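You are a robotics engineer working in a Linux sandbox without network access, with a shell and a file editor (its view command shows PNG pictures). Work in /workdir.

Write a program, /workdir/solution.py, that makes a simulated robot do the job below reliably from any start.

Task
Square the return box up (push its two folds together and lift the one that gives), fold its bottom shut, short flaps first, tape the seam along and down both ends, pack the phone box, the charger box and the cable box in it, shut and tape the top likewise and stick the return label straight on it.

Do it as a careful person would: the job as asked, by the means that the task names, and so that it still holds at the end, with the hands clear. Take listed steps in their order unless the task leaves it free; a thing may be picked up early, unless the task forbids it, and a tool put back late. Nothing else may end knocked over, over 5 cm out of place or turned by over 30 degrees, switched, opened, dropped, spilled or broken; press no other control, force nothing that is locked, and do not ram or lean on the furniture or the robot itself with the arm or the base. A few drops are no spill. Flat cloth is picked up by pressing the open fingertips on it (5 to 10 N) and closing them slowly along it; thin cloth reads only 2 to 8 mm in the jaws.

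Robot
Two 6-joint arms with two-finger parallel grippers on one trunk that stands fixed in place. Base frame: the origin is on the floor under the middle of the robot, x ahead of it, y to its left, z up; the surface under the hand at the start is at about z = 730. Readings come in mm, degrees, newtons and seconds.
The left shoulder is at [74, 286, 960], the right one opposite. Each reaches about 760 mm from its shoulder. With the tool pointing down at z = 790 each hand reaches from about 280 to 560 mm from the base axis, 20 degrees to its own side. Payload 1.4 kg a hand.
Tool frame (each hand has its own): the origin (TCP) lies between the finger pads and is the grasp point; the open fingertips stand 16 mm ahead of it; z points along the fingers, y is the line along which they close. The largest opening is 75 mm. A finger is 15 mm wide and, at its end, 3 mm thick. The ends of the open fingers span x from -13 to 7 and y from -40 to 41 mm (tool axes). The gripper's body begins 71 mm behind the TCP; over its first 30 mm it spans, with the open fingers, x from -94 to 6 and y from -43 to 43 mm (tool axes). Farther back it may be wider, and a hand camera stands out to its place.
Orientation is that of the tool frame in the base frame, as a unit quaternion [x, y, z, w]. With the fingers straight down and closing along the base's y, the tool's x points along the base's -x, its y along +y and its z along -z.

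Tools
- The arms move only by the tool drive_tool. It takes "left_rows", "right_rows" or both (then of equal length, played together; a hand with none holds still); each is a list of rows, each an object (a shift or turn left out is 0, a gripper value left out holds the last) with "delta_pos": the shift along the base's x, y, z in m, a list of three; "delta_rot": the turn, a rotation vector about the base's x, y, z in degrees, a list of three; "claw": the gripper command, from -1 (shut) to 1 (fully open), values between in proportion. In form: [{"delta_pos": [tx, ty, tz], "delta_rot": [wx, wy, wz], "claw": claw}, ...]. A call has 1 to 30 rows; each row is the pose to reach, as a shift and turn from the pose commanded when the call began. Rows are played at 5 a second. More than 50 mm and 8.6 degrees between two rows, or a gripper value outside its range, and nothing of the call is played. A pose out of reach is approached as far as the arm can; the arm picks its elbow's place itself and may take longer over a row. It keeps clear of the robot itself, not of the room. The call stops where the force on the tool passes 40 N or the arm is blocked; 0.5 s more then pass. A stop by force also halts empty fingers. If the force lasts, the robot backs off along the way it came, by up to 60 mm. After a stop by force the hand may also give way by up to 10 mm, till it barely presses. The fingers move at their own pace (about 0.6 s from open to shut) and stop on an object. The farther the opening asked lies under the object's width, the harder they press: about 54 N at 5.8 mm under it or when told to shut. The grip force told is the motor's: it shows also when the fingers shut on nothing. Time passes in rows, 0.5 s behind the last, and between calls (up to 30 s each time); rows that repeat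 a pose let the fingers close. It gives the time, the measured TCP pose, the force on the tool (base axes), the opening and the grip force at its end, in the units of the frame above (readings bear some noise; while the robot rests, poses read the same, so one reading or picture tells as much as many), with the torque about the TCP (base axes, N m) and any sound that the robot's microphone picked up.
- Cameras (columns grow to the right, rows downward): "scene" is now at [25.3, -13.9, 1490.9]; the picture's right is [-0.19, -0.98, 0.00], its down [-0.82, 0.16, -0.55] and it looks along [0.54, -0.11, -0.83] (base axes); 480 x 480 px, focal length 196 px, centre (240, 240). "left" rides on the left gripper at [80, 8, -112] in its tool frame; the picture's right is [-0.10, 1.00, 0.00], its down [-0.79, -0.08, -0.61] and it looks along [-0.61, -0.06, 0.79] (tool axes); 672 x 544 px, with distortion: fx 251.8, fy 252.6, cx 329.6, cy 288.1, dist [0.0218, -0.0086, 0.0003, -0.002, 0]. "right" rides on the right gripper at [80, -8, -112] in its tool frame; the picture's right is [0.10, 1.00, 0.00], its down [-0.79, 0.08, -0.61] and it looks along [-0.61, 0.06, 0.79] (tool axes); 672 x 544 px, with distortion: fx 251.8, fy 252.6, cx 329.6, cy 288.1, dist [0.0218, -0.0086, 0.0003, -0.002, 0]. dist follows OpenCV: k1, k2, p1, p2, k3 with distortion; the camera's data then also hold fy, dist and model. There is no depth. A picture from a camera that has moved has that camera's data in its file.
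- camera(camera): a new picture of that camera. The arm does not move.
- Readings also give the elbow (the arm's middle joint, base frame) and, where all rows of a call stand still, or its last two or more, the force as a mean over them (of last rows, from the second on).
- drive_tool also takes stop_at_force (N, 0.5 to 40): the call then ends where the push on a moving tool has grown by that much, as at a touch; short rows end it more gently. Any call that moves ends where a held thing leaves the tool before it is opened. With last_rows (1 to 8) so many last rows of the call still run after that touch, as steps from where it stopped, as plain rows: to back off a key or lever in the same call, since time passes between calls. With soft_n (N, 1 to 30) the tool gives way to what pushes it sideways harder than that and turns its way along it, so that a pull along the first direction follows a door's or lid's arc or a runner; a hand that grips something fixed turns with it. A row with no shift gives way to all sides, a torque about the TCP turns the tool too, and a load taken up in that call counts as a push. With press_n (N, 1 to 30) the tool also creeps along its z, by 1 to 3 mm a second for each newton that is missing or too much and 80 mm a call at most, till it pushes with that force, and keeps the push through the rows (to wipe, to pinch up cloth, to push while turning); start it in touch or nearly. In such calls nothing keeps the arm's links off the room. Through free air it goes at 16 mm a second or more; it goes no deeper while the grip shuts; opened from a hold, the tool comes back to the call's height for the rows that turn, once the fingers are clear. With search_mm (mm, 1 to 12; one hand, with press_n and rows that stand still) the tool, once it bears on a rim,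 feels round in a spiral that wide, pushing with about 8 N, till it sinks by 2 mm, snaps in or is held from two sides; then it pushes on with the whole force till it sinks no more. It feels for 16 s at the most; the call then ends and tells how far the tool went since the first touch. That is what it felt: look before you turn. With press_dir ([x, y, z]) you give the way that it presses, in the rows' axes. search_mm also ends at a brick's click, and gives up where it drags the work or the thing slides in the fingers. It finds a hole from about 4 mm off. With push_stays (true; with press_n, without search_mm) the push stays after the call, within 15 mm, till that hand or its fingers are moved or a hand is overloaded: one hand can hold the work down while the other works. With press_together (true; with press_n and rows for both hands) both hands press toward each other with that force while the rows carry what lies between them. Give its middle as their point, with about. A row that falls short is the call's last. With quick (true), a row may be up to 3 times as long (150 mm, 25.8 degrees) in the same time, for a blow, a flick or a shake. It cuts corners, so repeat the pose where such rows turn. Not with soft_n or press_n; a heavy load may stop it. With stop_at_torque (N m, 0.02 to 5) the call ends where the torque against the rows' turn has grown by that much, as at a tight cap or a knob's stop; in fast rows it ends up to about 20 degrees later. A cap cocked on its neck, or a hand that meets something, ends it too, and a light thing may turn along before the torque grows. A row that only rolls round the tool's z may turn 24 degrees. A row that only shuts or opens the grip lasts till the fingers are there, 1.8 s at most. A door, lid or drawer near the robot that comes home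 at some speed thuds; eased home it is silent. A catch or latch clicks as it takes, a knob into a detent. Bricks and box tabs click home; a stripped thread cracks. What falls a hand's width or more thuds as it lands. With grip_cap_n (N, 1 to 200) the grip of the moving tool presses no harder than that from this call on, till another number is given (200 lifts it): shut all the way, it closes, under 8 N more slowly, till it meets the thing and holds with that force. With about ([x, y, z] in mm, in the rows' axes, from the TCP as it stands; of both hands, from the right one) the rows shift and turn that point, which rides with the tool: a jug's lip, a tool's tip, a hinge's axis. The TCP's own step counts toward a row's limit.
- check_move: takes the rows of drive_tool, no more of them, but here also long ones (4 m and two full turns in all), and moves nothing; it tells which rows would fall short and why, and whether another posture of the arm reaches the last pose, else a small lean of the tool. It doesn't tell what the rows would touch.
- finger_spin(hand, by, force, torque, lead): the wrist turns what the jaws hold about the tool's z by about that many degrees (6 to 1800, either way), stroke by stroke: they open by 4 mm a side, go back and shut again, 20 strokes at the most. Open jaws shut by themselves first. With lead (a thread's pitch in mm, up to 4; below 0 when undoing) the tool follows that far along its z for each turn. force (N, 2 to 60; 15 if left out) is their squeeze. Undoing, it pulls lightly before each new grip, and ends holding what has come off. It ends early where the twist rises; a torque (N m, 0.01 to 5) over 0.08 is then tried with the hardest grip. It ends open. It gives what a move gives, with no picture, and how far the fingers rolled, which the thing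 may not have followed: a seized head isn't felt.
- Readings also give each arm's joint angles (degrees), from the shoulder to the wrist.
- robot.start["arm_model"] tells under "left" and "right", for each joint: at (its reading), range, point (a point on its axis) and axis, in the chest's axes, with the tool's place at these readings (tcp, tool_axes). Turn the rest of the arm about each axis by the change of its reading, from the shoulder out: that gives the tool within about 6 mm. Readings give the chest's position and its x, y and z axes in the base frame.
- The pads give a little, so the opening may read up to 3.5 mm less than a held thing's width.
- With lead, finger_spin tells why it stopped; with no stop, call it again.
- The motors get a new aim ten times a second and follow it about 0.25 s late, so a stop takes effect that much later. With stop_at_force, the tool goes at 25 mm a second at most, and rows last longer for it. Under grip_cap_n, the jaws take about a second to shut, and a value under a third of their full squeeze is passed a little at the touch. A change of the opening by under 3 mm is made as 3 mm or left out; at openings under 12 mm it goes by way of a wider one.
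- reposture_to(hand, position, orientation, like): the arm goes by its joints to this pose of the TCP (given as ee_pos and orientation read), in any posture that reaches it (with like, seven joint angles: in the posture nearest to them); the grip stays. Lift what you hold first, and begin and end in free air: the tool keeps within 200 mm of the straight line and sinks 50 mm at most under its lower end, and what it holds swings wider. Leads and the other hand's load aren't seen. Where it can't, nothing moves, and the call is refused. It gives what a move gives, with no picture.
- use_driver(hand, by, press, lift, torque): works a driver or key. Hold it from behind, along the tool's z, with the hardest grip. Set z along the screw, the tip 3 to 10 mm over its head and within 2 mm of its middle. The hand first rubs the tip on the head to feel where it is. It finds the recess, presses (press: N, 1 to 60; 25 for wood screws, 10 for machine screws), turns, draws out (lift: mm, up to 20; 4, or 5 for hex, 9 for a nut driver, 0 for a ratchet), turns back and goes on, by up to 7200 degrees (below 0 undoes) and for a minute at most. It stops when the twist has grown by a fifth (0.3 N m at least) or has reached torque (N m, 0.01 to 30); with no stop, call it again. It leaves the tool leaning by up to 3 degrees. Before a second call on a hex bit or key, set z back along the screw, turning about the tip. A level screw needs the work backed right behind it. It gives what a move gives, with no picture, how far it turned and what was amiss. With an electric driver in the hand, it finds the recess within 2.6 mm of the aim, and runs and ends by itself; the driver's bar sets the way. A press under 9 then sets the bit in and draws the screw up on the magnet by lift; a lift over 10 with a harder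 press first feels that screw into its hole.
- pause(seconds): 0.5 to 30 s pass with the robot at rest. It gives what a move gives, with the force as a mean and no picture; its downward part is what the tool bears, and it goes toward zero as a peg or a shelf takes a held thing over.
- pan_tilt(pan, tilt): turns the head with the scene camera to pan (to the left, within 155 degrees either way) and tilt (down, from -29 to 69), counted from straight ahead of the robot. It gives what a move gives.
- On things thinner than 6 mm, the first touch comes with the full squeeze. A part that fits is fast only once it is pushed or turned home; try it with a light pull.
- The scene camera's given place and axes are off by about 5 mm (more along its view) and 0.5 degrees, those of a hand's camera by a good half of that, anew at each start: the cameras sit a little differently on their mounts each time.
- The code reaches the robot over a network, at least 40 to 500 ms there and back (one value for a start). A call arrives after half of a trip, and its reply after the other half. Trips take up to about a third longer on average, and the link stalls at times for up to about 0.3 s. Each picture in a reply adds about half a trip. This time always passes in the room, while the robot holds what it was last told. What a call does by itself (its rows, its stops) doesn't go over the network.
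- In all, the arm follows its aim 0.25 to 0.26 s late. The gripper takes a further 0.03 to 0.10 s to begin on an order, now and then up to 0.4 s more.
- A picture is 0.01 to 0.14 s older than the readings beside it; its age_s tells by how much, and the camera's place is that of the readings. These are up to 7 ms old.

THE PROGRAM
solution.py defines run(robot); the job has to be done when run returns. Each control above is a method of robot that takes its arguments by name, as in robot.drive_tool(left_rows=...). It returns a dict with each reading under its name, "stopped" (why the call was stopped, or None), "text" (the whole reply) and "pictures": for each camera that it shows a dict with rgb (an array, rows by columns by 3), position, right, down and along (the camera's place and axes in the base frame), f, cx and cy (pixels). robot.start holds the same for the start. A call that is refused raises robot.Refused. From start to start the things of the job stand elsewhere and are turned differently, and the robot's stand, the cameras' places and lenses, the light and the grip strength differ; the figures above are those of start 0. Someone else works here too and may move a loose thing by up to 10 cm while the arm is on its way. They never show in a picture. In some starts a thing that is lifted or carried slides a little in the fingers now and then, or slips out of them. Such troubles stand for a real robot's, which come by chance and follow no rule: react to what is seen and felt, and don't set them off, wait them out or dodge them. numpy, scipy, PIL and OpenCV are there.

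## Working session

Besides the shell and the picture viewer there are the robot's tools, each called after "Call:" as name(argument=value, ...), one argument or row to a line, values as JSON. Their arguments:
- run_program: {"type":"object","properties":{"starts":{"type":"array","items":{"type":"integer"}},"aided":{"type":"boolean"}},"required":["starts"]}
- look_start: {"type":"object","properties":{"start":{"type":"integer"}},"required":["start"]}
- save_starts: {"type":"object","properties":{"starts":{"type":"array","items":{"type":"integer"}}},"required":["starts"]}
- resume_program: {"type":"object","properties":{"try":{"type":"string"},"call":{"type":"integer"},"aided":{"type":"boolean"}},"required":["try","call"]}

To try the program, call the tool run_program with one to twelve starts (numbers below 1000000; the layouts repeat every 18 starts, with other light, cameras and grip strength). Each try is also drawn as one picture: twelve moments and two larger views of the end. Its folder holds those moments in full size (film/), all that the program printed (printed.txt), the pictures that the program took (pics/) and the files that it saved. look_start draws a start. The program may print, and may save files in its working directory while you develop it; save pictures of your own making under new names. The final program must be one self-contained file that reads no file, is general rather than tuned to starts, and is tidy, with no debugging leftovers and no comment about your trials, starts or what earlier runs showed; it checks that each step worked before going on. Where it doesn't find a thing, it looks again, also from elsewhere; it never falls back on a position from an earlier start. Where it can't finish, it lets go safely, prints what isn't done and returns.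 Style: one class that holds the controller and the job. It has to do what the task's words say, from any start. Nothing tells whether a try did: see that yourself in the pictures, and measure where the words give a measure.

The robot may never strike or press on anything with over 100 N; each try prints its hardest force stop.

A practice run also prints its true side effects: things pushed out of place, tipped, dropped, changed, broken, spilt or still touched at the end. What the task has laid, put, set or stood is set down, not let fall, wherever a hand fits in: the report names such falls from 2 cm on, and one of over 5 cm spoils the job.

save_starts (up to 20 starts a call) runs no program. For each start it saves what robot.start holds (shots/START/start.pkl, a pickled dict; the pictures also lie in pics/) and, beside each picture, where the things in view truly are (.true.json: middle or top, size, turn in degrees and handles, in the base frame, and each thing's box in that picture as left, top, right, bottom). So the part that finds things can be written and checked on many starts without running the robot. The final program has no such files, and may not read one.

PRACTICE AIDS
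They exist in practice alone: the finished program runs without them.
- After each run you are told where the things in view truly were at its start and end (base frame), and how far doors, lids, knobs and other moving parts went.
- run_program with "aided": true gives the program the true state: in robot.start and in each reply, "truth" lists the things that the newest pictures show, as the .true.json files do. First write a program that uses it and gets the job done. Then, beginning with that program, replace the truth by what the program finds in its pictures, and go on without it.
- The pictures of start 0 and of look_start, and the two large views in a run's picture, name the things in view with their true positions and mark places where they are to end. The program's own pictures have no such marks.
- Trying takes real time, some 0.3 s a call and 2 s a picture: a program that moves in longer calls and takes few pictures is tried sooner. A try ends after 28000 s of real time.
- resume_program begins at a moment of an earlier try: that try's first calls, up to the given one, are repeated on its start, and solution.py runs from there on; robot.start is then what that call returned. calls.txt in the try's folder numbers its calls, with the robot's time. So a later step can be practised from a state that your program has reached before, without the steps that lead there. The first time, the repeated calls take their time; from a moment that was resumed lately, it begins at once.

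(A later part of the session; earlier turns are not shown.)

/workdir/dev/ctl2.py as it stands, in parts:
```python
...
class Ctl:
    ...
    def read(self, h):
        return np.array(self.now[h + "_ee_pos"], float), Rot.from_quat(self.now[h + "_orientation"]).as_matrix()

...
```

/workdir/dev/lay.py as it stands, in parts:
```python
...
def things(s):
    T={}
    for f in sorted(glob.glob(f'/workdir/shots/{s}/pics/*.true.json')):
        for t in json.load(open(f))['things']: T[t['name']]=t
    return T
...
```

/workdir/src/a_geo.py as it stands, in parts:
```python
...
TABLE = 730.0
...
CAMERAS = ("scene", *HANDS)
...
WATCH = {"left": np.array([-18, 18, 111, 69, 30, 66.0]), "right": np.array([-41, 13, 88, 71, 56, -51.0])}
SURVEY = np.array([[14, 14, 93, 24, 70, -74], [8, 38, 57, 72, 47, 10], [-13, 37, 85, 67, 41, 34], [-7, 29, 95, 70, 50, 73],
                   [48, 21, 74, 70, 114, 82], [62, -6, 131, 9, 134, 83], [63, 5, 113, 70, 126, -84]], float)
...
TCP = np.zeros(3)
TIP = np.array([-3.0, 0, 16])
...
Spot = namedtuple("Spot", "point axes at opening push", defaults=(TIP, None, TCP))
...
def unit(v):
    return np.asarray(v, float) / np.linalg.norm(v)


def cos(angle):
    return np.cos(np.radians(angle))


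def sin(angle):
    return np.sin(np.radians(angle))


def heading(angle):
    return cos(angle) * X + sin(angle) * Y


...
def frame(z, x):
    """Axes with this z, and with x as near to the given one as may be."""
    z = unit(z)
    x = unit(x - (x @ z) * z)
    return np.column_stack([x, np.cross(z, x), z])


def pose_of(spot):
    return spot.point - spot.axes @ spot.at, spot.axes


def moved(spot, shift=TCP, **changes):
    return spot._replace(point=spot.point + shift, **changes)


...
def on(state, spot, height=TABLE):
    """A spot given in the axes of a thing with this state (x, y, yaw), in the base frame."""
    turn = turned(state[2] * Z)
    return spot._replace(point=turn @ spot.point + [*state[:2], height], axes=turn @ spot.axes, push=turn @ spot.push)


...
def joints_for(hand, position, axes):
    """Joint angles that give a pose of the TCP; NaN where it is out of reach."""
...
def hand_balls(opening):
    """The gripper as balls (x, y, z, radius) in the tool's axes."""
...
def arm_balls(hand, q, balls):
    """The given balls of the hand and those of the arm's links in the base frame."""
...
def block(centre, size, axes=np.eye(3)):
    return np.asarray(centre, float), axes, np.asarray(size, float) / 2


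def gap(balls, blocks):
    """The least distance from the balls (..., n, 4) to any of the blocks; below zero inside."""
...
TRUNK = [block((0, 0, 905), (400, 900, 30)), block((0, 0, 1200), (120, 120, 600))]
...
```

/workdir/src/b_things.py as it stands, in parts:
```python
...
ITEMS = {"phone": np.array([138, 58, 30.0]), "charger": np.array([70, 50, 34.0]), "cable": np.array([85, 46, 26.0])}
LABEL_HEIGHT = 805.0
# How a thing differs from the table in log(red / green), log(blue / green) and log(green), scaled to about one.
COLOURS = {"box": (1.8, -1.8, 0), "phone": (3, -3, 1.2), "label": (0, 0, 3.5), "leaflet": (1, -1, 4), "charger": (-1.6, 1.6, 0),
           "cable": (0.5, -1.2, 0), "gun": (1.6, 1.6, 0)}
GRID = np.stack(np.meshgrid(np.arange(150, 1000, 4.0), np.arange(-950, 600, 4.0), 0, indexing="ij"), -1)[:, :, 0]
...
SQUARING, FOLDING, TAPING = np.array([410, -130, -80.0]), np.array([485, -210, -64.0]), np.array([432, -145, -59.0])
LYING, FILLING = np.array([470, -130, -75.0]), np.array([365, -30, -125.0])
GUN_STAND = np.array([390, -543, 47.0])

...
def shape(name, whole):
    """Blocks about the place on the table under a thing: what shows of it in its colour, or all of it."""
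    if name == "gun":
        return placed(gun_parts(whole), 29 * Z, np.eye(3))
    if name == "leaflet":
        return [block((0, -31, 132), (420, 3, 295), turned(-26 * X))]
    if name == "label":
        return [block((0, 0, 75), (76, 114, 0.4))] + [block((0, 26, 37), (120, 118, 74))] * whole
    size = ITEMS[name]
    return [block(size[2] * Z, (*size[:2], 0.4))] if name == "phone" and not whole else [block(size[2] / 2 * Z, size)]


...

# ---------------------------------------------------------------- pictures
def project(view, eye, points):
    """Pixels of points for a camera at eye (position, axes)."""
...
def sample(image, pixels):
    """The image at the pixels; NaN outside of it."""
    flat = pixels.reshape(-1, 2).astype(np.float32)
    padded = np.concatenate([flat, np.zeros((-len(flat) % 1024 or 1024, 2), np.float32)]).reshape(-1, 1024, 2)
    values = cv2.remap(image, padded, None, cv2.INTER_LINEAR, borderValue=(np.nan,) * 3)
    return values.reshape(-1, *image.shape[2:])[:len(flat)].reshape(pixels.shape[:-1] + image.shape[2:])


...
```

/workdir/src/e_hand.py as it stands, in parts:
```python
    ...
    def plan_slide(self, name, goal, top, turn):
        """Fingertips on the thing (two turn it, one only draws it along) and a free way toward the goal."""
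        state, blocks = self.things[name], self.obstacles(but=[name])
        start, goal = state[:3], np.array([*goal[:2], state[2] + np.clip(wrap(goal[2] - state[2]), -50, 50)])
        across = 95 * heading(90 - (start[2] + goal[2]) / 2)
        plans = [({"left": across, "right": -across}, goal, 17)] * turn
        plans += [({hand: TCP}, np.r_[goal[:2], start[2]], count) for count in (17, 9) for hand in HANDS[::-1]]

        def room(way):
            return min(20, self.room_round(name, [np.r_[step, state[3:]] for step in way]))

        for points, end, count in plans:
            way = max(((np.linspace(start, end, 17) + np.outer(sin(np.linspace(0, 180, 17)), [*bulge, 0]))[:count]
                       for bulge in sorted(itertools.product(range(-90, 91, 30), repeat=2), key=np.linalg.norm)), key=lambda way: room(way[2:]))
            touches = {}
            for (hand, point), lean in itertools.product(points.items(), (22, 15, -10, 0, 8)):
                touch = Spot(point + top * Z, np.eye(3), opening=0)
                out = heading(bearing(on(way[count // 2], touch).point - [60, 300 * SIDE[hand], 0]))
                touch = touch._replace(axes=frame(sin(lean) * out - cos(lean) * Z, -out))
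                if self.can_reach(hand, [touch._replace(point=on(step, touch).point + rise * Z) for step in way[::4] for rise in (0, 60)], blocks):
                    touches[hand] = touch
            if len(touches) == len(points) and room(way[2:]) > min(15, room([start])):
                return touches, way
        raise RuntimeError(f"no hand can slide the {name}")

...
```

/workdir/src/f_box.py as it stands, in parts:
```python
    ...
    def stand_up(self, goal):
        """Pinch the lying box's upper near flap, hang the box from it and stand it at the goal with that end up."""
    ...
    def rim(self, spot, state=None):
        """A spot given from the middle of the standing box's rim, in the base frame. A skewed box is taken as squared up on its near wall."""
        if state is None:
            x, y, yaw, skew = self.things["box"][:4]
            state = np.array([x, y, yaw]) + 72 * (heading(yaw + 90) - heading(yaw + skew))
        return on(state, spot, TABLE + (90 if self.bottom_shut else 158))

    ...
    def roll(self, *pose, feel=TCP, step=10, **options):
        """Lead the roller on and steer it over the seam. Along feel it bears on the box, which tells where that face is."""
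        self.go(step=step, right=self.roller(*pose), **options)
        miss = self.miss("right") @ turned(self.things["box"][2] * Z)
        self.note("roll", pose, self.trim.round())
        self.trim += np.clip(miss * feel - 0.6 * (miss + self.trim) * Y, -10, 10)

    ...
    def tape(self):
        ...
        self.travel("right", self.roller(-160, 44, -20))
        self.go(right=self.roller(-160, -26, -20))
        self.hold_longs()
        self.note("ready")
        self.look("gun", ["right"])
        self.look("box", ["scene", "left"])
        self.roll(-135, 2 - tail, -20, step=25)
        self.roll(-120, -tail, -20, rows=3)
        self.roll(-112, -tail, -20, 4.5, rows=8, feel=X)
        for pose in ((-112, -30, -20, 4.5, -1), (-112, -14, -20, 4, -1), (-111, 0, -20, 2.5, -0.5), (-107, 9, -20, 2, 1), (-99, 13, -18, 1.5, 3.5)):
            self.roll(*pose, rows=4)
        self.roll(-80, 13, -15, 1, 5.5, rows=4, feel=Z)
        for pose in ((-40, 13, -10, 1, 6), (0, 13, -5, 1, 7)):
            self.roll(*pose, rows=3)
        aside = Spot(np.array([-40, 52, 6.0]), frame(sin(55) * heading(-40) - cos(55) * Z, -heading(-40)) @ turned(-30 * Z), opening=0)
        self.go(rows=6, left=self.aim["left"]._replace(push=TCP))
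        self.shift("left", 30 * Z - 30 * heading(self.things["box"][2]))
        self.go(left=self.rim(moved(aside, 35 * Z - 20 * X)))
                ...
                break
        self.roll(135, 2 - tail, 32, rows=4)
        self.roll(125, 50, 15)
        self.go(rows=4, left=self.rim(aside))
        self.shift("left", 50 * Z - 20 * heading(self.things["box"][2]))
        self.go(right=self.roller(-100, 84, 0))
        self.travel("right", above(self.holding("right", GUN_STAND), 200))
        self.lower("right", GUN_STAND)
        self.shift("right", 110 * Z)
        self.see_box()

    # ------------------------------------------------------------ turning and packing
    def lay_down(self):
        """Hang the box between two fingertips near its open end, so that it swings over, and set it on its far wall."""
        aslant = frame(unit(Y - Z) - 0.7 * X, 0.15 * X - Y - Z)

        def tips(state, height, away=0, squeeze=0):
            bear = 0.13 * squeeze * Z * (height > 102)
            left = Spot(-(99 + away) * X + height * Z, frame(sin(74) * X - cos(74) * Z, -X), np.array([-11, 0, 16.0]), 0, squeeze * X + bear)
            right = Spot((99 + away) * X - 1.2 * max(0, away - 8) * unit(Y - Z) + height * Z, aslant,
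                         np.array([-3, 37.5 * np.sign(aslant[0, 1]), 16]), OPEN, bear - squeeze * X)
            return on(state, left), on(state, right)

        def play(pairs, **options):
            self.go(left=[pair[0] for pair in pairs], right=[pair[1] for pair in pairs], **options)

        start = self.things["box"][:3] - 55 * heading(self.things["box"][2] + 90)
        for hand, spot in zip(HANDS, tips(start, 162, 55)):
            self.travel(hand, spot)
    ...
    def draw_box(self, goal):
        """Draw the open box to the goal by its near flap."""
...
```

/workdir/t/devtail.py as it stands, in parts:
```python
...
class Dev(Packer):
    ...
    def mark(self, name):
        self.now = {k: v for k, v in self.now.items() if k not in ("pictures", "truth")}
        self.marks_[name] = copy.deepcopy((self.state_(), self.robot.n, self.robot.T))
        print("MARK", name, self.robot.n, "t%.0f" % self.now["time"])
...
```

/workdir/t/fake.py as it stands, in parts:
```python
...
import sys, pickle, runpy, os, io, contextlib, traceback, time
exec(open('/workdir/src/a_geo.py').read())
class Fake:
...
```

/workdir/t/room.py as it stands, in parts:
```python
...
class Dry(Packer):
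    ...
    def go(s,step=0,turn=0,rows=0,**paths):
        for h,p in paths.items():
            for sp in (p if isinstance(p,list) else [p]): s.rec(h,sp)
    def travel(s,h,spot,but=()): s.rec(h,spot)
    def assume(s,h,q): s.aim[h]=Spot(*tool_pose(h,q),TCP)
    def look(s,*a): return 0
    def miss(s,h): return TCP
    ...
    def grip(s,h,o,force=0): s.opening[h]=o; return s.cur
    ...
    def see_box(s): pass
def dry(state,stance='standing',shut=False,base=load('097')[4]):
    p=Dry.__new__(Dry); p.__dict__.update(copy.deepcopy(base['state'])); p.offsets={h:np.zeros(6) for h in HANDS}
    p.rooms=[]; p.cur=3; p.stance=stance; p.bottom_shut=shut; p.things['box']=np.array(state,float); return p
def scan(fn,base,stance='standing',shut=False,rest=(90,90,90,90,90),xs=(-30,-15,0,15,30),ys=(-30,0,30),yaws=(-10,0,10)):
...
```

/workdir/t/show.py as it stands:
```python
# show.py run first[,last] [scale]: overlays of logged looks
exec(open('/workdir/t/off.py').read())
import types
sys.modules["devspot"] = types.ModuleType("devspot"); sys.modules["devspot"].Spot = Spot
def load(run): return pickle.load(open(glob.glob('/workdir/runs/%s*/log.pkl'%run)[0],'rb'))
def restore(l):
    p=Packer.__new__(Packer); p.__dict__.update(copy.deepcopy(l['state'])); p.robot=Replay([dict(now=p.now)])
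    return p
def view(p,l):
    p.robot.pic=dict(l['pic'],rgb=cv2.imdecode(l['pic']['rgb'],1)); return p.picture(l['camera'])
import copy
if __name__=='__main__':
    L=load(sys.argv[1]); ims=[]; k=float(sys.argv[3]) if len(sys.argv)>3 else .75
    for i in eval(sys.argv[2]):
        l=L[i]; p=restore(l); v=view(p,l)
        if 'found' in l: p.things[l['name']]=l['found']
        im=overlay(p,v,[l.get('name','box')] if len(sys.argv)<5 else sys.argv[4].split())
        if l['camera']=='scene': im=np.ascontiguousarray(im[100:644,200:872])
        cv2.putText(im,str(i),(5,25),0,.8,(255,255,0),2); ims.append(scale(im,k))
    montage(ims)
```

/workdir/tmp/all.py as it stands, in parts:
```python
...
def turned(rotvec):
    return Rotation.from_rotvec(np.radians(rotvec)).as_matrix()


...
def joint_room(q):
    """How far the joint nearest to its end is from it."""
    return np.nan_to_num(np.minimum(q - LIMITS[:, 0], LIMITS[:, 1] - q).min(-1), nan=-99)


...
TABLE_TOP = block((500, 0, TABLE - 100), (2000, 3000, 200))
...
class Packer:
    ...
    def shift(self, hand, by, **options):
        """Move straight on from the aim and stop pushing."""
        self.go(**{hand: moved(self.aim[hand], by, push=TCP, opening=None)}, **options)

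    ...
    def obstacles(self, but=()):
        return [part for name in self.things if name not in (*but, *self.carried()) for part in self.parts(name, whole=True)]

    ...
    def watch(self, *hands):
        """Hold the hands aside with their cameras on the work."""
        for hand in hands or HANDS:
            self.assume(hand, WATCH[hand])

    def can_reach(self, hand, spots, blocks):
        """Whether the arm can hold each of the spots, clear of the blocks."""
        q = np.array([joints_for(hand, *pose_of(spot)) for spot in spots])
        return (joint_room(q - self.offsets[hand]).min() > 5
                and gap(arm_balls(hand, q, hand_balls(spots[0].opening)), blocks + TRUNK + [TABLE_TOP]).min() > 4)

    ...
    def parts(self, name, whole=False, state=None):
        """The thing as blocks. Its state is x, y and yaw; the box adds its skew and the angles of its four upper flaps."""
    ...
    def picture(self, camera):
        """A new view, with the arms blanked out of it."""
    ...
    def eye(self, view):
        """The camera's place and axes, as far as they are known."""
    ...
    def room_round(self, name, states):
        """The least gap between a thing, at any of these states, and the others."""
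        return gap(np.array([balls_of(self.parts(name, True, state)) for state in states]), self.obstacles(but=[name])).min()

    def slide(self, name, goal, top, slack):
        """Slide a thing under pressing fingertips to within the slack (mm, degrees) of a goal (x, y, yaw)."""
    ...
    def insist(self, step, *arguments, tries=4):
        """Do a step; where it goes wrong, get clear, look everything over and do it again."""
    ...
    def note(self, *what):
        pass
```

View /workdir/tmp/a.png

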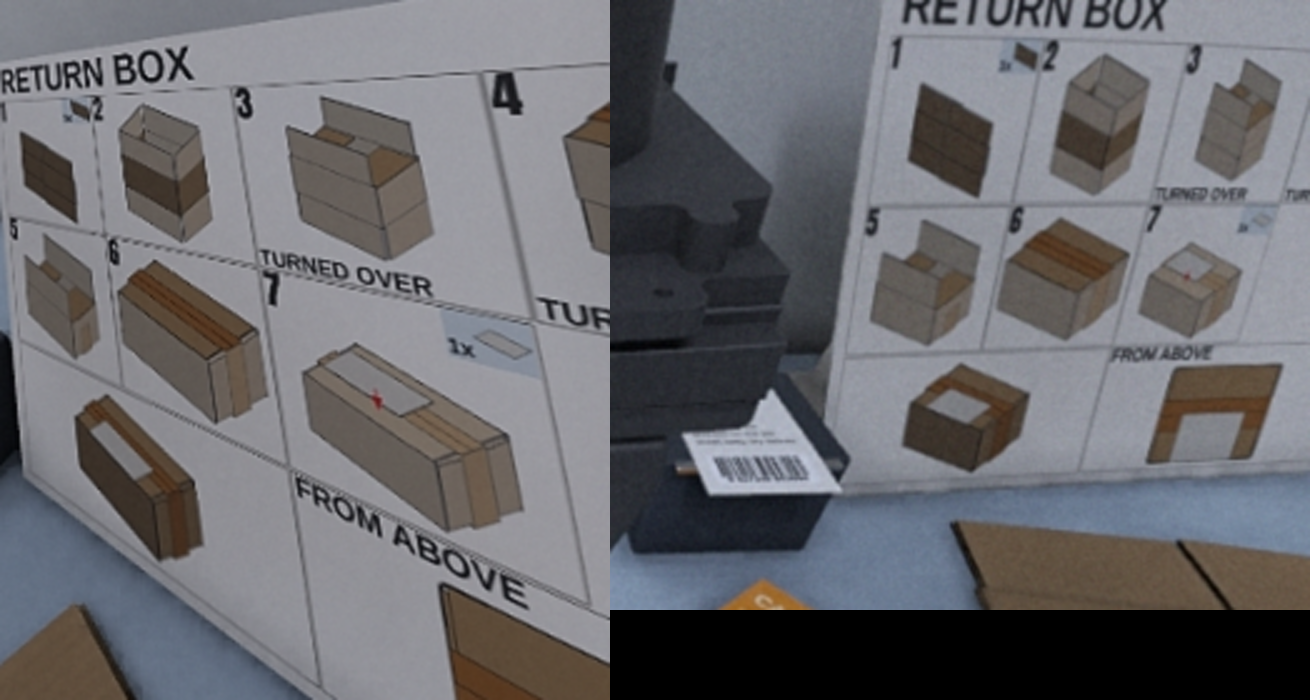

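```bash
cd /workdir && python3 - <<'E'
def sub(f,a,b,n=1):
    s=open(f).read(); assert a in s,(f,a); open(f,'w').write(s.replace(a,b,n))
sub('src/a_geo.py','''SURVEY = ''','''END_VIEW = np.array([-27, 14, 95, 43, 37, -98.0])
SURVEY = ''')
sub('src/b_things.py','''"gun": (1.6, 1.6, 0)}''','''"gun": (1.6, 1.6, 0), "sticker": (-1.2, 1.2, 1)}''')
sub('src/b_things.py','''    if name == "label":
        return [block((0, 0, 75), (76, 114, 0.4))] + [block((0, 26, 37), (120, 118, 74))] * whole
''','''    if name == "feeder":
        return [block((0, 26, 37), (120, 118, 74))]
    if name == "label":
        return [block((0, 0, LABEL_HEIGHT - TABLE), (76, 114, 0.4))] + shape("feeder", whole) * whole
    if name == "sticker":
        return [block((0, 0, 97), (114, 76, 0.4))]
''')
sub('src/b_things.py','''# ---------------------------------------------------------------- pictures''','''def sheet_spot(ahead, rise, pitch, opening=0):
    """Fingers over and under a sheet that lies along x."""
    return Spot(ahead * X + rise * Z, frame(cos(pitch) * X - sin(pitch) * Z, Y), TIP, opening)


# ---------------------------------------------------------------- pictures''')
sub('src/b_things.py','''GUN_STAND = ''','''LABELLING = np.array([470, -235, -68.0])
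GUN_STAND = ''')
open('src/f_box.py','a').write('''
    # ------------------------------------------------------------ the label
    def peel_label(self):
        """Pinch the end of the label that stands out from its feeder, and draw it off."""
        def edge(ahead, rise, opening=22):
            return on(self.things["label"] + [0, 0, 90], sheet_spot(ahead - 57, rise, 10, opening), LABEL_HEIGHT)

        self.watch()
        self.look("label")
        for _ in range(3):
            self.travel("left", edge(-50, 60))
            if self.look("label") < 15:
                break
        self.go(step=20, left=edge(-25, 0))
        drift = -0.7 * self.miss("left")
        self.note("before")
        self.go(step=8, left=[moved(edge(ahead, 0), drift) for ahead in (-20, 18, 18)])
        self.note("in")
        if not 0.1 < self.grip("left", 0) < 3:
            raise RuntimeError("the fingers missed the label")
        self.go(step=8, left=[edge(ahead, rise, 0) for ahead, rise in ((13, 10), (-12, 20), (-52, 25), (-82, 35), (-82, 115))])
        self.things["feeder"] = self.things.pop("label")

    def stick_label(self):
        """Let the label's hanging end down on the box, pin it there, draw the fingers out from under it and press it on."""
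        def carry(ahead, rise, pitch, opening=0):
            return self.rim(moved(sheet_spot(ahead + 14, rise + 6, pitch, opening), 20 * Y))

        def dab(ahead, aside, rise=0, force=0):
            return self.rim(Spot(np.array([ahead, 20 + aside, 6.0 + rise]), frame(0.2 * Y - 0.15 * X - Z, -Y), TIP, 0, -force * Z))

        self.travel("left", carry(-55, 100, 8))
        self.look("box", ["scene", "right"])
        self.go(left=carry(-45, 60, 8))
        drift = -0.7 * self.miss("left")
        self.note("over")
        self.go(step=5, turn=3, left=[moved(carry(*pose), drift) for pose in ((-45, 33, 8), (-49, 22, 14), (-52, 12, 21), (-53, 5, 26))])
        self.note("laid")
        self.travel("right", dab(39, 0, 60))
        self.go(step=15, right=dab(39, 0, 4))
        self.go(rows=4, right=dab(39, 0, 0, 5))
        self.go(rows=4, left=carry(-53, 11, 26, 13))
        self.go(step=5, left=[carry(ahead, rise, 26, 13) for ahead, rise in ((-63, 12), (-75, 14), (-95, 18), (-130, 40))])
        self.go(step=20, left=carry(-150, 90, 26, 13))
        self.watch("left")
        for ahead, aside in ((39, 0), (0, 0), (-39, 0), (-45, -24), (-45, 24), (0, 24), (0, -24), (45, -24), (45, 24)):
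            self.go(rows=3, right=[dab(ahead, aside, 14), dab(ahead, aside, 2), dab(ahead, aside, 0, 7), dab(ahead, aside, 2), dab(ahead, aside, 14)])
        self.shift("right", 60 * Z)
        self.see_box()
        self.things["sticker"] = np.array([*dab(0, 0).point[:2], self.things["box"][2]])
        self.look("sticker")
''')
sub('src/f_box.py','''        self.shift("right", 110 * Z)
        self.see_box()
''','''        self.shift("right", 110 * Z)

    def taped(self):
        """Whether the cameras show tape all along the seam and well down both ends."""
        self.watch("left")
        self.assume("right", END_VIEW)
        self.look("box")
        views = [self.picture(camera) for camera in CAMERAS]
        faces = [(Z, [(along, 0, 6) for along in range(-90, 91, 15)])] + [(side * X, [(99 * side, 0, 6 - down) for down in (10, 20, 30, 38)]) for side in (-1, 1)]
        for normal, points in faces:
            middle, turn = pose_of(self.rim(Spot(TCP, np.eye(3), TCP)))
            points = middle + (np.array(points)[:, None] + np.outer((-52, 52, -9, 9), Y)) @ turn.T
            facing = [view for view in views if unit(self.eye(view)[0] - points.mean((0, 1))) @ turn @ normal > 0.35]
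            orange = np.ma.masked_invalid([sample(view.tones, project(view, self.eye(view), points)) @ [1, -1, 0] for view in facing]).reshape(-1, len(points), 4)
            more = (orange[..., 2:] - orange[..., :2].mean(-1, keepdims=True)).mean(0).filled(0)
            self.note("tape", len(facing), more.min(1).round(2))
            if more.min() < 0.15:
                return False
        return True
''')
sub('src/f_box.py','''        self.roll(-112, -tail, -20, 4.5, rows=8, feel=X)
        for pose in ((-112, -30, -20, 4.5, -1), (-112, -14, -20, 4, -1), (-111, 0, -20, 2.5, -0.5), (-107, 9, -20, 2, 1), (-99, 13, -18, 1.5, 3.5)):''','''        self.roll(-107, -tail, -20, 4.5, rows=8)
        for pose in ((-107, -30, -20, 4.5, -1), (-107, -14, -20, 4, -1), (-108, 0, -20, 2.5, -0.5), (-107, 7, -20, 1.2, 1), (-99, 11, -18, 0.8, 3.5)):''')
sub('src/e_hand.py','''        across = 95 * heading(90 - (start[2] + goal[2]) / 2)''','''        across = (95 if top < 20 else 60) * heading(90 - (start[2] + goal[2]) / 2)''')
E
cd t; cat > t11.py <<'E'
exec(open('room.py').read())
def f(p):
    p.things['feeder']=p.things.pop('label'); p.stick_label()
scan(f,LABELLING,shut=True,xs=(-40,-20,0,20,40),ys=(-30,0,30,60,90),yaws=(-10,0,10))
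for s in range(18):
    p=dry(np.r_[LABELLING,90,90,90,90,90],shut=True); p.things['label']=TRUE[s]['label'].astype(float); p.cur=.3; st=p.things['label'].copy(); p.peel_label()
    e=on(st+[0,0,90],sheet_spot(-139,35,10),LABEL_HEIGHT); e2=on(st+[0,0,90],sheet_spot(-39,0,10),LABEL_HEIGHT)
    print(s,st.round(),min(p.rooms)[:3],[round(gap(arm_balls('left',joints_for('left',*pose_of(x)),hand_balls(22)),p.parts('box')+TRUNK).min()) for x in (e,e2)],end='; ')
E
python3 t11.py
```

```text
yaw -78 y -265  11l5:1488  10l5:1488   9l5:1488   8l5:1488 -99r-1:1492
yaw -78 y -235   9l5:1488   8l5:1488   7l5:1488   6l5:1488 -99r-1:1492
yaw -78 y -205   7l5:1488   6l5:1488   5l5:1488   4l5:1488 -99r-1:1492
yaw -78 y -175   4l5:1488   3l5:1488   2l5:1488   1l5:1488 -99r-1:1492
yaw -78 y -145   1l5:1488   0l5:1488  -2l5:1488  -3l5:1488 -99r-1:1492
yaw -68 y -265  20l5:1488  17r3:1492  12r3:1492   2r3:1492 -99r-1:1492
yaw -68 y -235  19l5:1487  18l5:1487  13r3:1492   4r3:1492 -99r-1:1492
yaw -68 y -205  17l5:1488  16l5:1488  14r3:1492   4r3:1492 -99r-1:1492
yaw -68 y -175  15l3:1481  14l5:1488  13l5:1488  -3r2:1492 -99r-1:1492
yaw -68 y -145  11l3:1481  12l5:1488  10l5:1488 -99r-1:1492 -99r-1:1491
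yaw -58 y -265  18r3:1492  13r3:1492   7r3:1492 -99r-1:1492 -99r-1:1491
yaw -58 y -235  18r3:1492  14r3:1492   7r3:1492 -99r-1:1492 -99r-1:1491
yaw -58 y -205  18l3:1481  14r3:1492   8r3:1492 -99r-1:1492 -99r-1:1491
yaw -58 y -175  13l3:1481  14r3:1492   6r3:1492 -99r-1:1492 -99r-1:1483
yaw -58 y -145   9l3:1481  12l3:1481   3r3:1492 -99r-1:1492 -99r-1:1483
0 [695. -27. -95.] (32, 'l', 3) [22, 6]; 1 [622.  25. -89.] (25, 'l', 3) [10, 16]; 2 [682.  88. -92.] (16, 'l', 3) [27, 15]; 3 [701. -34. -94.] (35, 'l', 3) [18, 3]; 4 [632. 188. -57.] (14, 'l', 4) [25, 15]; 5 [655. -45. -90.] (35, 'l', 4) [9, -1]; 6 [661.  28. -90.] (26, 'l', 3) [25, 13]; 7 [647.  22. -92.] (23, 'l', 3) [24, 14]; 8 [ 650.   -8. -107.] (12, 'l', 3) [27, 16]; 9 [ 598.  151. -103.] (-16, 'l', 3) [-25, 22]; 10 [ 626.  -78. -107.] (20, 'l', 3) [11, -2]; 11 [681.   8. -88.] (34, 'l', 3) [22, 8]; 12 [642.  12. -65.] (11, 'l', 4) [2, -15]; 13 [676.  16. -96.] (22, 'l', 3) [25, 12]; 14 [625. -10. -90.] (30, 'l', 3) [12, 13]; 15 [607.  43. -82.] (26, 'l', 4) [8, 16]; 16 [649.  60. -87.] (23, 'l', 3) [27, 15]; 17 [660. -27. -92.] (32, 'l', 3) [23, 9]; 
```

```bash
cd /workdir/t; cat > t11.py <<'E'
exec(open('room.py').read())
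def ss(ahead,rise,pitch,sw): return Spot(ahead*X+rise*Z,turned(pitch*Y)@frame(heading(sw),heading(sw+90)),TIP,22)
def ev(spots,blocks):
    q=np.array([joints_for('left',*pose_of(s)) for s in spots]); r=joint_room(q).min()
    return r,(gap(arm_balls('left',q,hand_balls(22)),blocks+TRUNK+[TABLE_TOP]).min() if r>-90 else -99)
sws=(-30,-20,-10,0,10,20,30)
for box in ([432,-145,-59],[430,-230,-59],[420,-290,-59]):
    p=dry(np.r_[box,90,90,90,90,90],shut=True)
    print(box,'lay',*['%d/%d'%ev([p.rim(moved(ss(a+14,z+6,t,sw),20*Y)) for a,z,t in((-55,100,8),(-45,33,8),(-53,11,26),(-130,40,26))],[]) for sw in sws])
    if box[1]==-145: continue
    for s in (0,2,4,5,8,9,10,12,15):
        st=TRUE[s]['label']+[0,0,90]
        print('  ',s,*['%d/%d'%ev([on(st,ss(a-57,z,10,sw),LABEL_HEIGHT) for a,z in((-50,60),(-25,0),(18,0),(-52,25),(-75,45),(-75,100))],p.parts('box')) for sw in sws])
E
python3 t11.py
```

```text
[432, -145, -59] lay 6/28 13/29 11/27 10/7 10/-8 12/-20 16/-28
[430, -230, -59] lay 16/23 20/24 22/25 22/8 23/-5 26/-18 29/-26
   0 18/11 22/11 27/9 34/5 32/0 -99/-99 -99/-99
   2 6/17 9/17 13/16 19/15 27/12 28/8 18/2
   4 9/19 19/19 23/17 14/14 8/11 -99/-99 -99/-99
   5 17/13 23/7 31/0 35/-7 24/-28 -99/-99 -99/-99
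   8 8/17 8/17 11/16 15/15 21/13 28/10 26/-3
   9 -11/-1 -14/-14 -14/-19 -11/-19 -5/-13 1/-4 10/8
   10 11/15 13/15 17/11 23/-1 30/-11 29/-28 19/-33
   12 29/-1 30/-1 20/-17 11/-25 -99/-99 -99/-99 -99/-99
   15 4/-2 11/-1 19/3 27/14 17/13 9/-6 -99/-99
[420, -290, -59] lay 21/19 24/20 26/18 28/0 28/-13 29/-24 30/-33
   0 18/11 22/11 27/9 34/5 32/0 -99/-99 -99/-99
   2 6/17 9/17 13/16 19/15 27/12 28/8 18/2
   4 9/19 19/19 23/17 14/14 8/11 -99/-99 -99/-99
   5 17/13 23/12 31/10 35/6 24/0 -99/-99 -99/-99
   8 8/17 8/17 11/16 15/15 21/13 28/10 26/5
   9 -11/-1 -14/-14 -14/-19 -11/-19 -5/-13 1/-4 10/8
   10 11/15 13/15 17/14 23/12 30/9 29/4 19/-12
   12 29/12 30/10 20/5 11/-2 -99/-99 -99/-99 -99/-99
   15 4/-2 11/-1 19/3 27/14 17/13 9/8 -99/-99
```

```bash
cd /workdir && python3 - <<'E'
def sub(f,a,b,n=1):
    s=open(f).read(); assert a in s,(f,a); open(f,'w').write(s.replace(a,b,n))
sub('src/b_things.py','''def sheet_spot(ahead, rise, pitch, opening=0):
    """Fingers over and under a sheet that lies along x."""
    return Spot(ahead * X + rise * Z, frame(cos(pitch) * X - sin(pitch) * Z, Y), TIP, opening)
''','''def sheet_spot(ahead, rise, pitch, swivel, opening=0):
    """Fingers over and under the near end of a sheet that lies along x."""
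    return Spot(ahead * X + rise * Z, turned(pitch * Y) @ frame(heading(swivel), heading(swivel + 90)), TIP, opening)


def peeling(label, swivel):
    """Spots that lead onto the label's free end (four) and then draw it off its feeder."""
    path = ((-50, 60), (-25, 0), (-20, 0), (18, 0), (13, 10), (-12, 20), (-45, 28), (-65, 50), (-65, 115))
    return [on(label + [0, 0, 90], sheet_spot(ahead - 57, rise, 10, swivel, 22 * (i < 4)), LABEL_HEIGHT) for i, (ahead, rise) in enumerate(path)]


def laying(swivel):
    """Spots, from the middle of the box's rim, that let the hanging label down on the top (six) and then come out from under it."""
    path = ((-41, 106, 8), (-31, 66, 8), (-31, 39, 8), (-35, 28, 14), (-38, 18, 21), (-39, 11, 26),
            (-39, 17, 26), (-49, 18, 26), (-61, 20, 26), (-81, 24, 26), (-110, 46, 26), (-110, 100, 26))
    return [moved(sheet_spot(*pose, swivel, 13 * (i > 5)), LABEL_OFFSET * Y) for i, pose in enumerate(path)]


def dab(ahead, aside, rise=0, force=0):
    """Closed fingertips on the stuck label, from the middle of the box's rim."""
    return Spot(np.array([ahead, LABEL_OFFSET + aside, 6.0 + rise]), frame(0.35 * Y - 0.05 * X - Z, -Y), TIP, 0, -force * Z)
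''')
sub('src/b_things.py','''LABELLING = np.array([470, -235, -68.0])
''','')
sub('src/b_things.py','''LABEL_HEIGHT = 805.0
''','''LABEL_HEIGHT = 805.0
LABEL_OFFSET = 20    # from the seam to the middle of the stuck label
''')
s=open('src/f_box.py').read()
s=s[:s.index('    def peel_label')]+'''    def label_fits(self, place, swivel):
        """Whether, with the box at this place and the fingers turned so far on the label, it can be peeled and stuck."""
        others = self.obstacles(but=["box", "label"])
        return (self.can_reach("left", [self.rim(spot, place) for spot in laying(swivel)[::2]], self.obstacles(but=["box"]))
                and self.can_reach("right", [self.rim(dab(*pose), place) for pose in ((45, 24, 14), (39, 0, 60), (-45, 24, 14))], others)
                and self.can_reach("left", peeling(self.things["label"], swivel), others + self.parts("box", True, np.r_[place, self.things["box"][3:]])))

    def plan_label(self):
        """A place for the box and a turn of the fingers on the label that leave room for the errors of sliding."""
        state = self.things["box"]
        places = map(np.array, itertools.product(range(390, 500, 15), range(-330, -140, 20), state[2] - np.arange(0, 41, 10)))
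        plans = sorted(itertools.product(places, range(-30, 31, 5)), key=lambda plan: np.linalg.norm((plan[0] - state[:3]) * [1, 1, 8]) + 4 * abs(plan[1]))
        for place, swivel in plans:
            if all(self.label_fits(place + off, swivel) for off in (TCP, 12 * Y + 6 * Z, 12 * X, -12 * X - 6 * Z)) and self.room_round("box", [np.r_[place, state[3:]]]) > 25:
                return place
        raise RuntimeError("no hand can bring the label to the box")

    def peel_label(self):
        """Slide the box out of the way, pinch the end of the label that stands out from its feeder, and draw it off."""
        self.see_box()
        self.look("label")
        for _ in range(5):
            swivel = next((turn for turn in sorted(range(-30, 31, 5), key=abs) if self.label_fits(self.things["box"][:3], turn)), None)
            if swivel is None:
                self.slide("box", self.plan_label(), 95, (14, 6))
                self.watch()
                continue
            self.travel("left", peeling(self.things["label"], swivel)[0])
            if self.look("label") < 15:
                break
        else:
            raise RuntimeError("the label is out of reach")
        path = peeling(self.things["label"], swivel)
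        self.go(step=20, left=path[1])
        drift = -0.7 * self.miss("left")
        self.note("before")
        self.go(step=8, left=[moved(spot, drift) for spot in path[2:4]])
        self.note("in")
        if not 0.1 < self.grip("left", 0) < 3:
            raise RuntimeError("the fingers missed the label")
        self.go(step=8, left=path[4:])
        self.things["feeder"] = self.things.pop("label")
        return swivel

    def stick_label(self, swivel):
        """Let the label's hanging end down on the box, pin it there, draw the fingers out from under it and press it on."""
        self.travel("left", self.rim(laying(swivel)[0]))
        self.look("box", ["scene", "right"])
        path = [self.rim(spot) for spot in laying(swivel)]
        self.go(left=path[1])
        drift = -0.7 * self.miss("left")
        self.note("over")
        self.go(step=5, turn=3, left=[moved(spot, drift) for spot in path[2:6]])
        self.note("laid")
        self.travel("right", self.rim(dab(39, 0, 60)))
        self.go(step=15, right=self.rim(dab(39, 0, 4)))
        self.go(rows=4, right=self.rim(dab(39, 0, 0, 5)))
        self.go(rows=4, left=path[6])
        self.go(step=5, left=path[7:11])
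        self.go(left=path[11])
        self.watch("left")
        places = ((39, 0), (0, 0), (-39, 0), (-45, -24), (-45, 24), (0, 24), (0, -24), (45, -24), (45, 24))
        self.go(rows=2, right=[self.rim(dab(*place, *touch)) for place in places for touch in ((14,), (2,), (0, 7), (0, 7), (2,), (14,))])
        self.shift("right", 60 * Z)
        self.see_box()
        self.things["sticker"] = np.array([*self.rim(dab(0, 0)).point[:2], self.things["box"][2]])
        self.look("sticker")
'''
open('src/f_box.py','w').write(s)
E
cd t; cat > t11.py <<'E'
exec(open('room.py').read())
TRUE[10]['gun']=np.array([556,-660,-3.])
for s in range(18):
    p=dry(np.r_[TAPING,90,90,90,90,90],shut=True); p.things={'box':p.things['box'],**{n:TRUE[s][n].astype(float) for n in('label','leaflet')},'gun':GUN_STAND}; t=time.time()
    try:
        pl=p.plan_label(); print(s,pl,[w for w in range(-30,31,5) if p.label_fits(pl,w)],'t%.0f'%(time.time()-t),TRUE[s]['gun'].round(),TRUE[s]['box'].round())
    except RuntimeError as e: print(s,e,time.time()-t)
E
python3 t11.py
```

```text
0 [ 435. -210.  -59.] [-30, -25, -20, -15, -10, -5, 0] t1 [ 519. -645.    6.] [ 536. -362.  -90.]
1 [ 450. -210.  -59.] [-30, -25, -20, -15, -10, -5, 0, 5] t0 [ 462. -545.  -10.] [ 321. -227. -122.]
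2 [ 450. -150.  -59.] [-30, -25, -20, -15, -10, -5, 0, 5, 10] t0 [ 539. -512.   33.] [ 329.  -70. -125.]
3 [ 435. -230.  -59.] [-30, -25, -20, -15, -10, -5] t1 [ 503. -582.  -13.] [ 483. -280. -119.]
4 [ 435. -150.  -59.] [-30, -25, -20, -15, -10, -5, 0] t0 [ 473. -407.    5.] [ 351. -142.  -82.]
5 [ 435. -270.  -59.] [-30, -25, -20, -15, -10, -5, 0] t3 [ 530. -660.   28.] [ 516. -327.  -72.]
6 [ 435. -190.  -59.] [-30, -25, -20, -15, -10, -5, 0, 5] t0 [ 536. -565.   26.] [ 411. -271.  -94.]
7 [ 435. -190.  -59.] [-30, -25, -20, -15, -10, -5, 0] t0 [ 504. -579.   -5.] [ 485. -278. -106.]
8 [ 435. -170.  -59.] [-30, -25, -20, -15, -10, -5, 0] t0 [ 528. -596.   -8.] [ 534. -296. -109.]
9 [ 495. -150.  -59.] [25, 30] t3 [ 526. -542.    5.] [ 474. -200.  -95.]
10 [ 435. -250.  -59.] [-30, -25, -20, -15, -10, -5, 0] t2 [ 556. -660.   -3.] [ 348. -335. -122.]
11 [ 435. -210.  -59.] [-30, -25, -20, -15, -10, -5, 0] t1 [ 507. -592.   -2.] [ 447. -229.  -98.]
12 [ 435. -270.  -59.] [-30, -25, -20, -15, -10] t4 [ 545. -623.    9.] [ 515. -313. -103.]
13 [ 435. -170.  -59.] [-30, -25, -20, -15, -10, -5, 0] t0 [ 467. -580.  -14.] [ 408. -272. -116.]
14 [ 435. -230.  -59.] [-30, -25, -20, -15, -10, -5, 0] t1 [ 508. -627.   20.] [ 494. -273.  -77.]
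15 [ 450. -210.  -59.] [-25, -20, -15, -10, -5, 0, 5] t0 [ 502. -595.   35.] [ 450. -277. -172.]
16 [ 435. -170.  -59.] [-30, -25, -20, -15, -10, -5, 0] t0 [ 514. -455.   24.] [ 381. -235. -113.]
17 [ 450. -250.  -59.] [-30, -25, -20, -15, -10, -5, 0, 5] t1 [ 429. -562.   -5.] [ 445. -299. -138.]
```

```bash
cd /workdir && python3 - <<'E'
def sub(f,a,b,n=1):
    s=open(f).read(); assert a in s,(f,a); open(f,'w').write(s.replace(a,b,n))
sub('src/f_box.py','''            swivel = next((turn for turn in sorted(range(-30, 31, 5), key=abs) if self.label_fits(self.things["box"][:3], turn)), None)
            if swivel is None:
''','''            swivels = [swivel for swivel in range(-30, 31, 5) if self.label_fits(self.things["box"][:3], swivel)]
            if not swivels:
''')
sub('src/f_box.py','''            self.travel("left", peeling(self.things["label"], swivel)[0])
''','''            swivel = min(swivels[1:-1] or swivels, key=abs)
            self.travel("left", peeling(self.things["label"], swivel)[0])
''')
E
cat > t/s1.py <<'E'

RESUME, LOUD, RETRY, PEEK = ("095", "standing"), False, True, ()
def script(p):
    global LOUD
    p.insist(p.crease); p.mark("creased")
    p.insist(p.tape); p.mark("taped")
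    LOUD = True
    print(p.taped())
    p.lay_down(); p.mark("lying")
    p.stand_up(FILLING); p.mark("upright")
    for n in ITEMS:
        p.insist(p.pack, n); p.mark(n)
    p.draw_box(FOLDING); p.mark("drawn")
E
./mk s1
```

```text
1719 solution.py
```

Call:
resume_program(
  try="095_start7",
  call=161,
  aided=true,
)

```text
start 7: the program ran to its end; ended at 631 s after 133 calls; force stops 0; side effects: none; picture: runs/098_start7/film.png
truly, at the start (base frame, mm): return box middle [505.0, -211.0, 732.0], turned -106.0 degrees; phone box middle [645.0, 193.0, 745.0], turned 156.0 degrees; return box inside top [467.0, -199.0, 803.0], turned -106.0 degrees; charger box middle [359.0, 53.0, 747.0], turned -37.0 degrees; cable box middle [525.0, 16.0, 743.0], turned -146.0 degrees; return label middle [647.0, 22.0, 805.0], turned -92.0 degrees; return box front bottom flap middle [427.0, -188.0, 732.0], turned to 0.0 degrees (shut 90.0, open 0.0); return box left bottom flap middle [438.0, -165.0, 738.0], turned to 0.0 degrees (shut 90.0, open 0.0); return box back bottom flap middle [388.0, -322.0, 741.0], turned to 0.0 degrees (shut 90.0, open 0.0); return box left wall middle [512.0, -187.0, 738.0], turned to 2.0 degrees (shut 90.0, open 0.0); return box back wall middle [466.0, -345.0, 741.0], turned to 178.0 degrees (shut 90.0, open 0.0); return box left top flap middle [587.0, -209.0, 738.0], turned to 0.0 degrees (shut 90.0, open 0.0); return box front top flap middle [583.0, -234.0, 732.0], turned to 0.0 degrees (shut 90.0, open 0.0); return box back top flap middle [544.0, -368.0, 741.0], turned to 0.0 degrees (shut 90.0, open 0.0); label feeder middle [673.0, 21.0, 767.0], turned -92.0 degrees
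truly, at the end (base frame, mm): return box middle [381.0, -187.0, 846.0], turned -59.0 degrees; phone box middle [357.0, 201.0, 745.0], turned 180.0 degrees; return box inside top [443.0, -150.0, 886.0], turned -59.0 degrees; charger box middle [500.0, 197.0, 747.0], turned 0.0 degrees; cable box middle [332.0, 288.0, 743.0], turned -1.0 degrees; return label middle [647.0, 22.0, 805.0], turned -92.0 degrees; return box front bottom flap middle [412.0, -169.0, 892.0], turned to 90.3 degrees (shut 90.0, open 0.0)
truly, parts that move: return box front bottom flap turns from 90 (shut) to 0 (open) degrees: 0 at the start, -0.8 to 90.3 on the way, 90.3 at the end; return box left bottom flap turns from 90 (shut) to 0 (open) degrees: 0 at the start, 0 to 117.6 on the way, 90 at the end; return box back bottom flap turns from 90 (shut) to 0 (open) degrees: 0 at the start, -17.5 to 90.3 on the way, 90.2 at the end; return box left wall turns from 90 (shut) to 0 (open) degrees: 2 at the start, 2 to 135 on the way, 89.8 at the end; return box back wall turns from 90 (shut) to 0 (open) degrees: 178 at the start, 45 to 178 on the way, 90.2 at the end; return box left top flap turns from 90 (shut) to 0 (open) degrees: 0 at the start, 0 to 0 on the way, 0 at the end; return box front top flap turns from 90 (shut) to 0 (open) degrees: 0 at the start, -0.6 to 6 on the way, 0.4 at the end; return box back top flap turns from 90 (shut) to 0 (open) degrees: 0 at the start, -1.5 to 7 on the way, 1.1 at the end
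MARK creased 222 t490
inhand#10 gun  [-1.4  0.3  0.6 -0.1 -0.1  0.4] true-mine uwz 3 -3 6 | 0.64 73
TROUBLE 258 right hand out of reach, approached as far as the arm can [1313, 496, 524]
TROUBLE 270 the tape gun is out of reach [1121, 937, 1111]
TROUBLE 279 the tape gun is out of reach [1121, 937, 1111]
TROUBLE 288 the tape gun is out of reach [1121, 937, 1111]
ERR 294 RuntimeError('the tape gun is out of reach') [('insist', 1541), ('tape', 1333), ('move_gun', 1121), ('take', 937), ('choose', 1111)]
end 294 t631 cpu 12
```

```bash
cd /workdir && sed -n '1313p' solution.py; sed -n 75,102p runs/098*/calls.txt | cut -c1-200; python3 t/show.py 098 '10,11,12,13,14,15' 0.6 'box gun'
```

```text
        self.go(step=step, right=self.roller(*pose), **options)
75 172.2 s drive_tool
76 178.0 s drive_tool
77 178.3 s camera
78 178.7 s camera
79 180.3 s drive_tool
80 181.9 s drive_tool
81 185.8 s drive_tool
82 187.0 s drive_tool
83 188.4 s drive_tool
84 189.5 s drive_tool
85 189.8 s camera
86 190.2 s camera
87 195.0 s drive_tool
88 202.7 s drive_tool
89 206.3 s drive_tool
90 206.5 s camera
91 206.9 s camera
92 207.3 s camera
93 208.9 s drive_tool
94 210.5 s drive_tool
95 214.5 s drive_tool
96 215.7 s drive_tool
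97 217.1 s drive_tool
98 218.2 s drive_tool
99 218.5 s camera
100 218.9 s camera
101 219.3 s camera
102 223.9 s drive_tool
```

View /workdir/tmp/a.png

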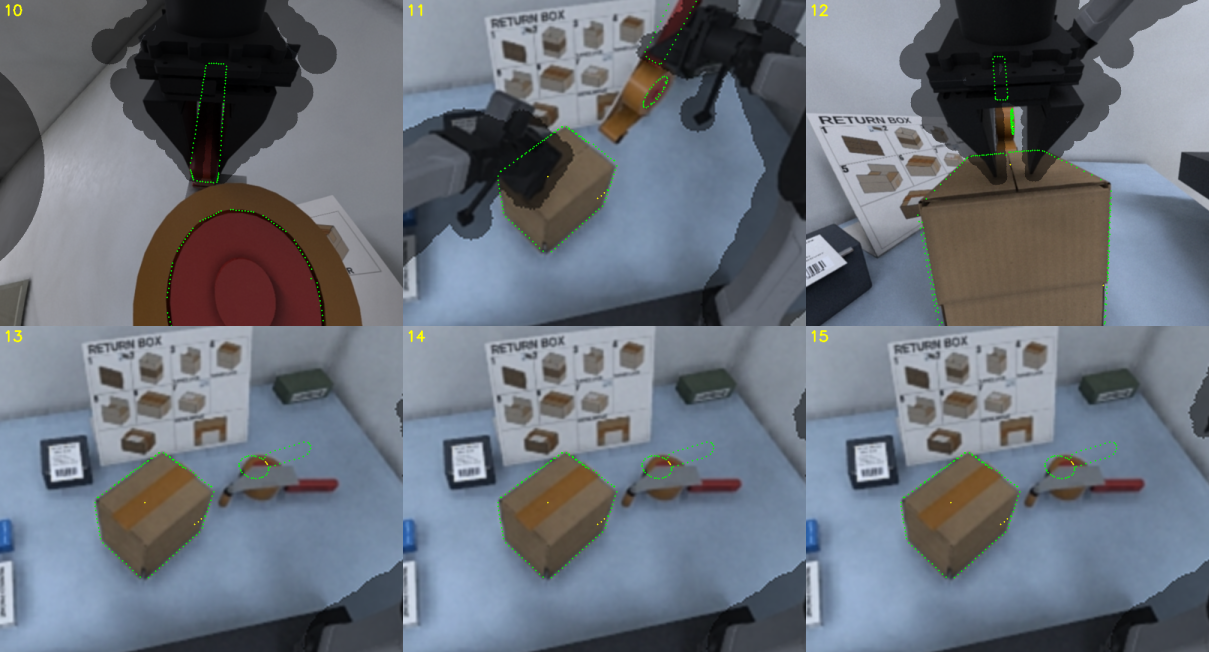

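```bash
cd /workdir && sed -n '236,272p' runs/098*/calls.txt | tr '\n' ';' | cut -c1-1200; ls runs/098*/film; ls runs/098*/pics | tail -8
```

```text
236 527.1 s drive_tool;237 528.5 s drive_tool;238 530.9 s drive_tool;239 532.4 s drive_tool;240 534.0 s drive_tool;241 535.5 s drive_tool;242 537.1 s drive_tool;243 538.7 s drive_tool;244 540.3 s drive_tool;245 542.1 s drive_tool;246 543.9 s drive_tool;247 546.0 s drive_tool;248 547.1 s drive_tool;249 549.1 s drive_tool;250 550.7 s drive_tool;251 552.3 s drive_tool;252 554.0 s drive_tool;253 555.6 s drive_tool;254 556.6 s drive_tool;255 557.9 s drive_tool;256 559.3 s drive_tool;257 560.4 s reposture_to;258 561.3 s reposture_to;259 562.3 s reposture_to;260 563.3 s reposture_to;261 564.8 s drive_tool;262 566.6 s drive_tool;263 568.2 s drive_tool;264 569.5 s drive_tool;265 582.4 s drive_tool;266 583.4 s reposture_to;267 584.4 s reposture_to;268 590.3 s drive_tool;269 592.9 s drive_tool;270 593.2 s camera;271 595.3 s reposture_to;272 596.3 s reposture_to;
00_241s.png
01_270s.png
02_301s.png
03_335s.png
04_377s.png
05_404s.png
06_453s.png
07_490s.png
08_525s.png
09_583s.png
10_607s.png
11_631s.png
280_left.json
280_left.png
317_scene.json
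317_scene.png
326_scene.json
326_scene.png
335_scene.json
335_scene.png
```

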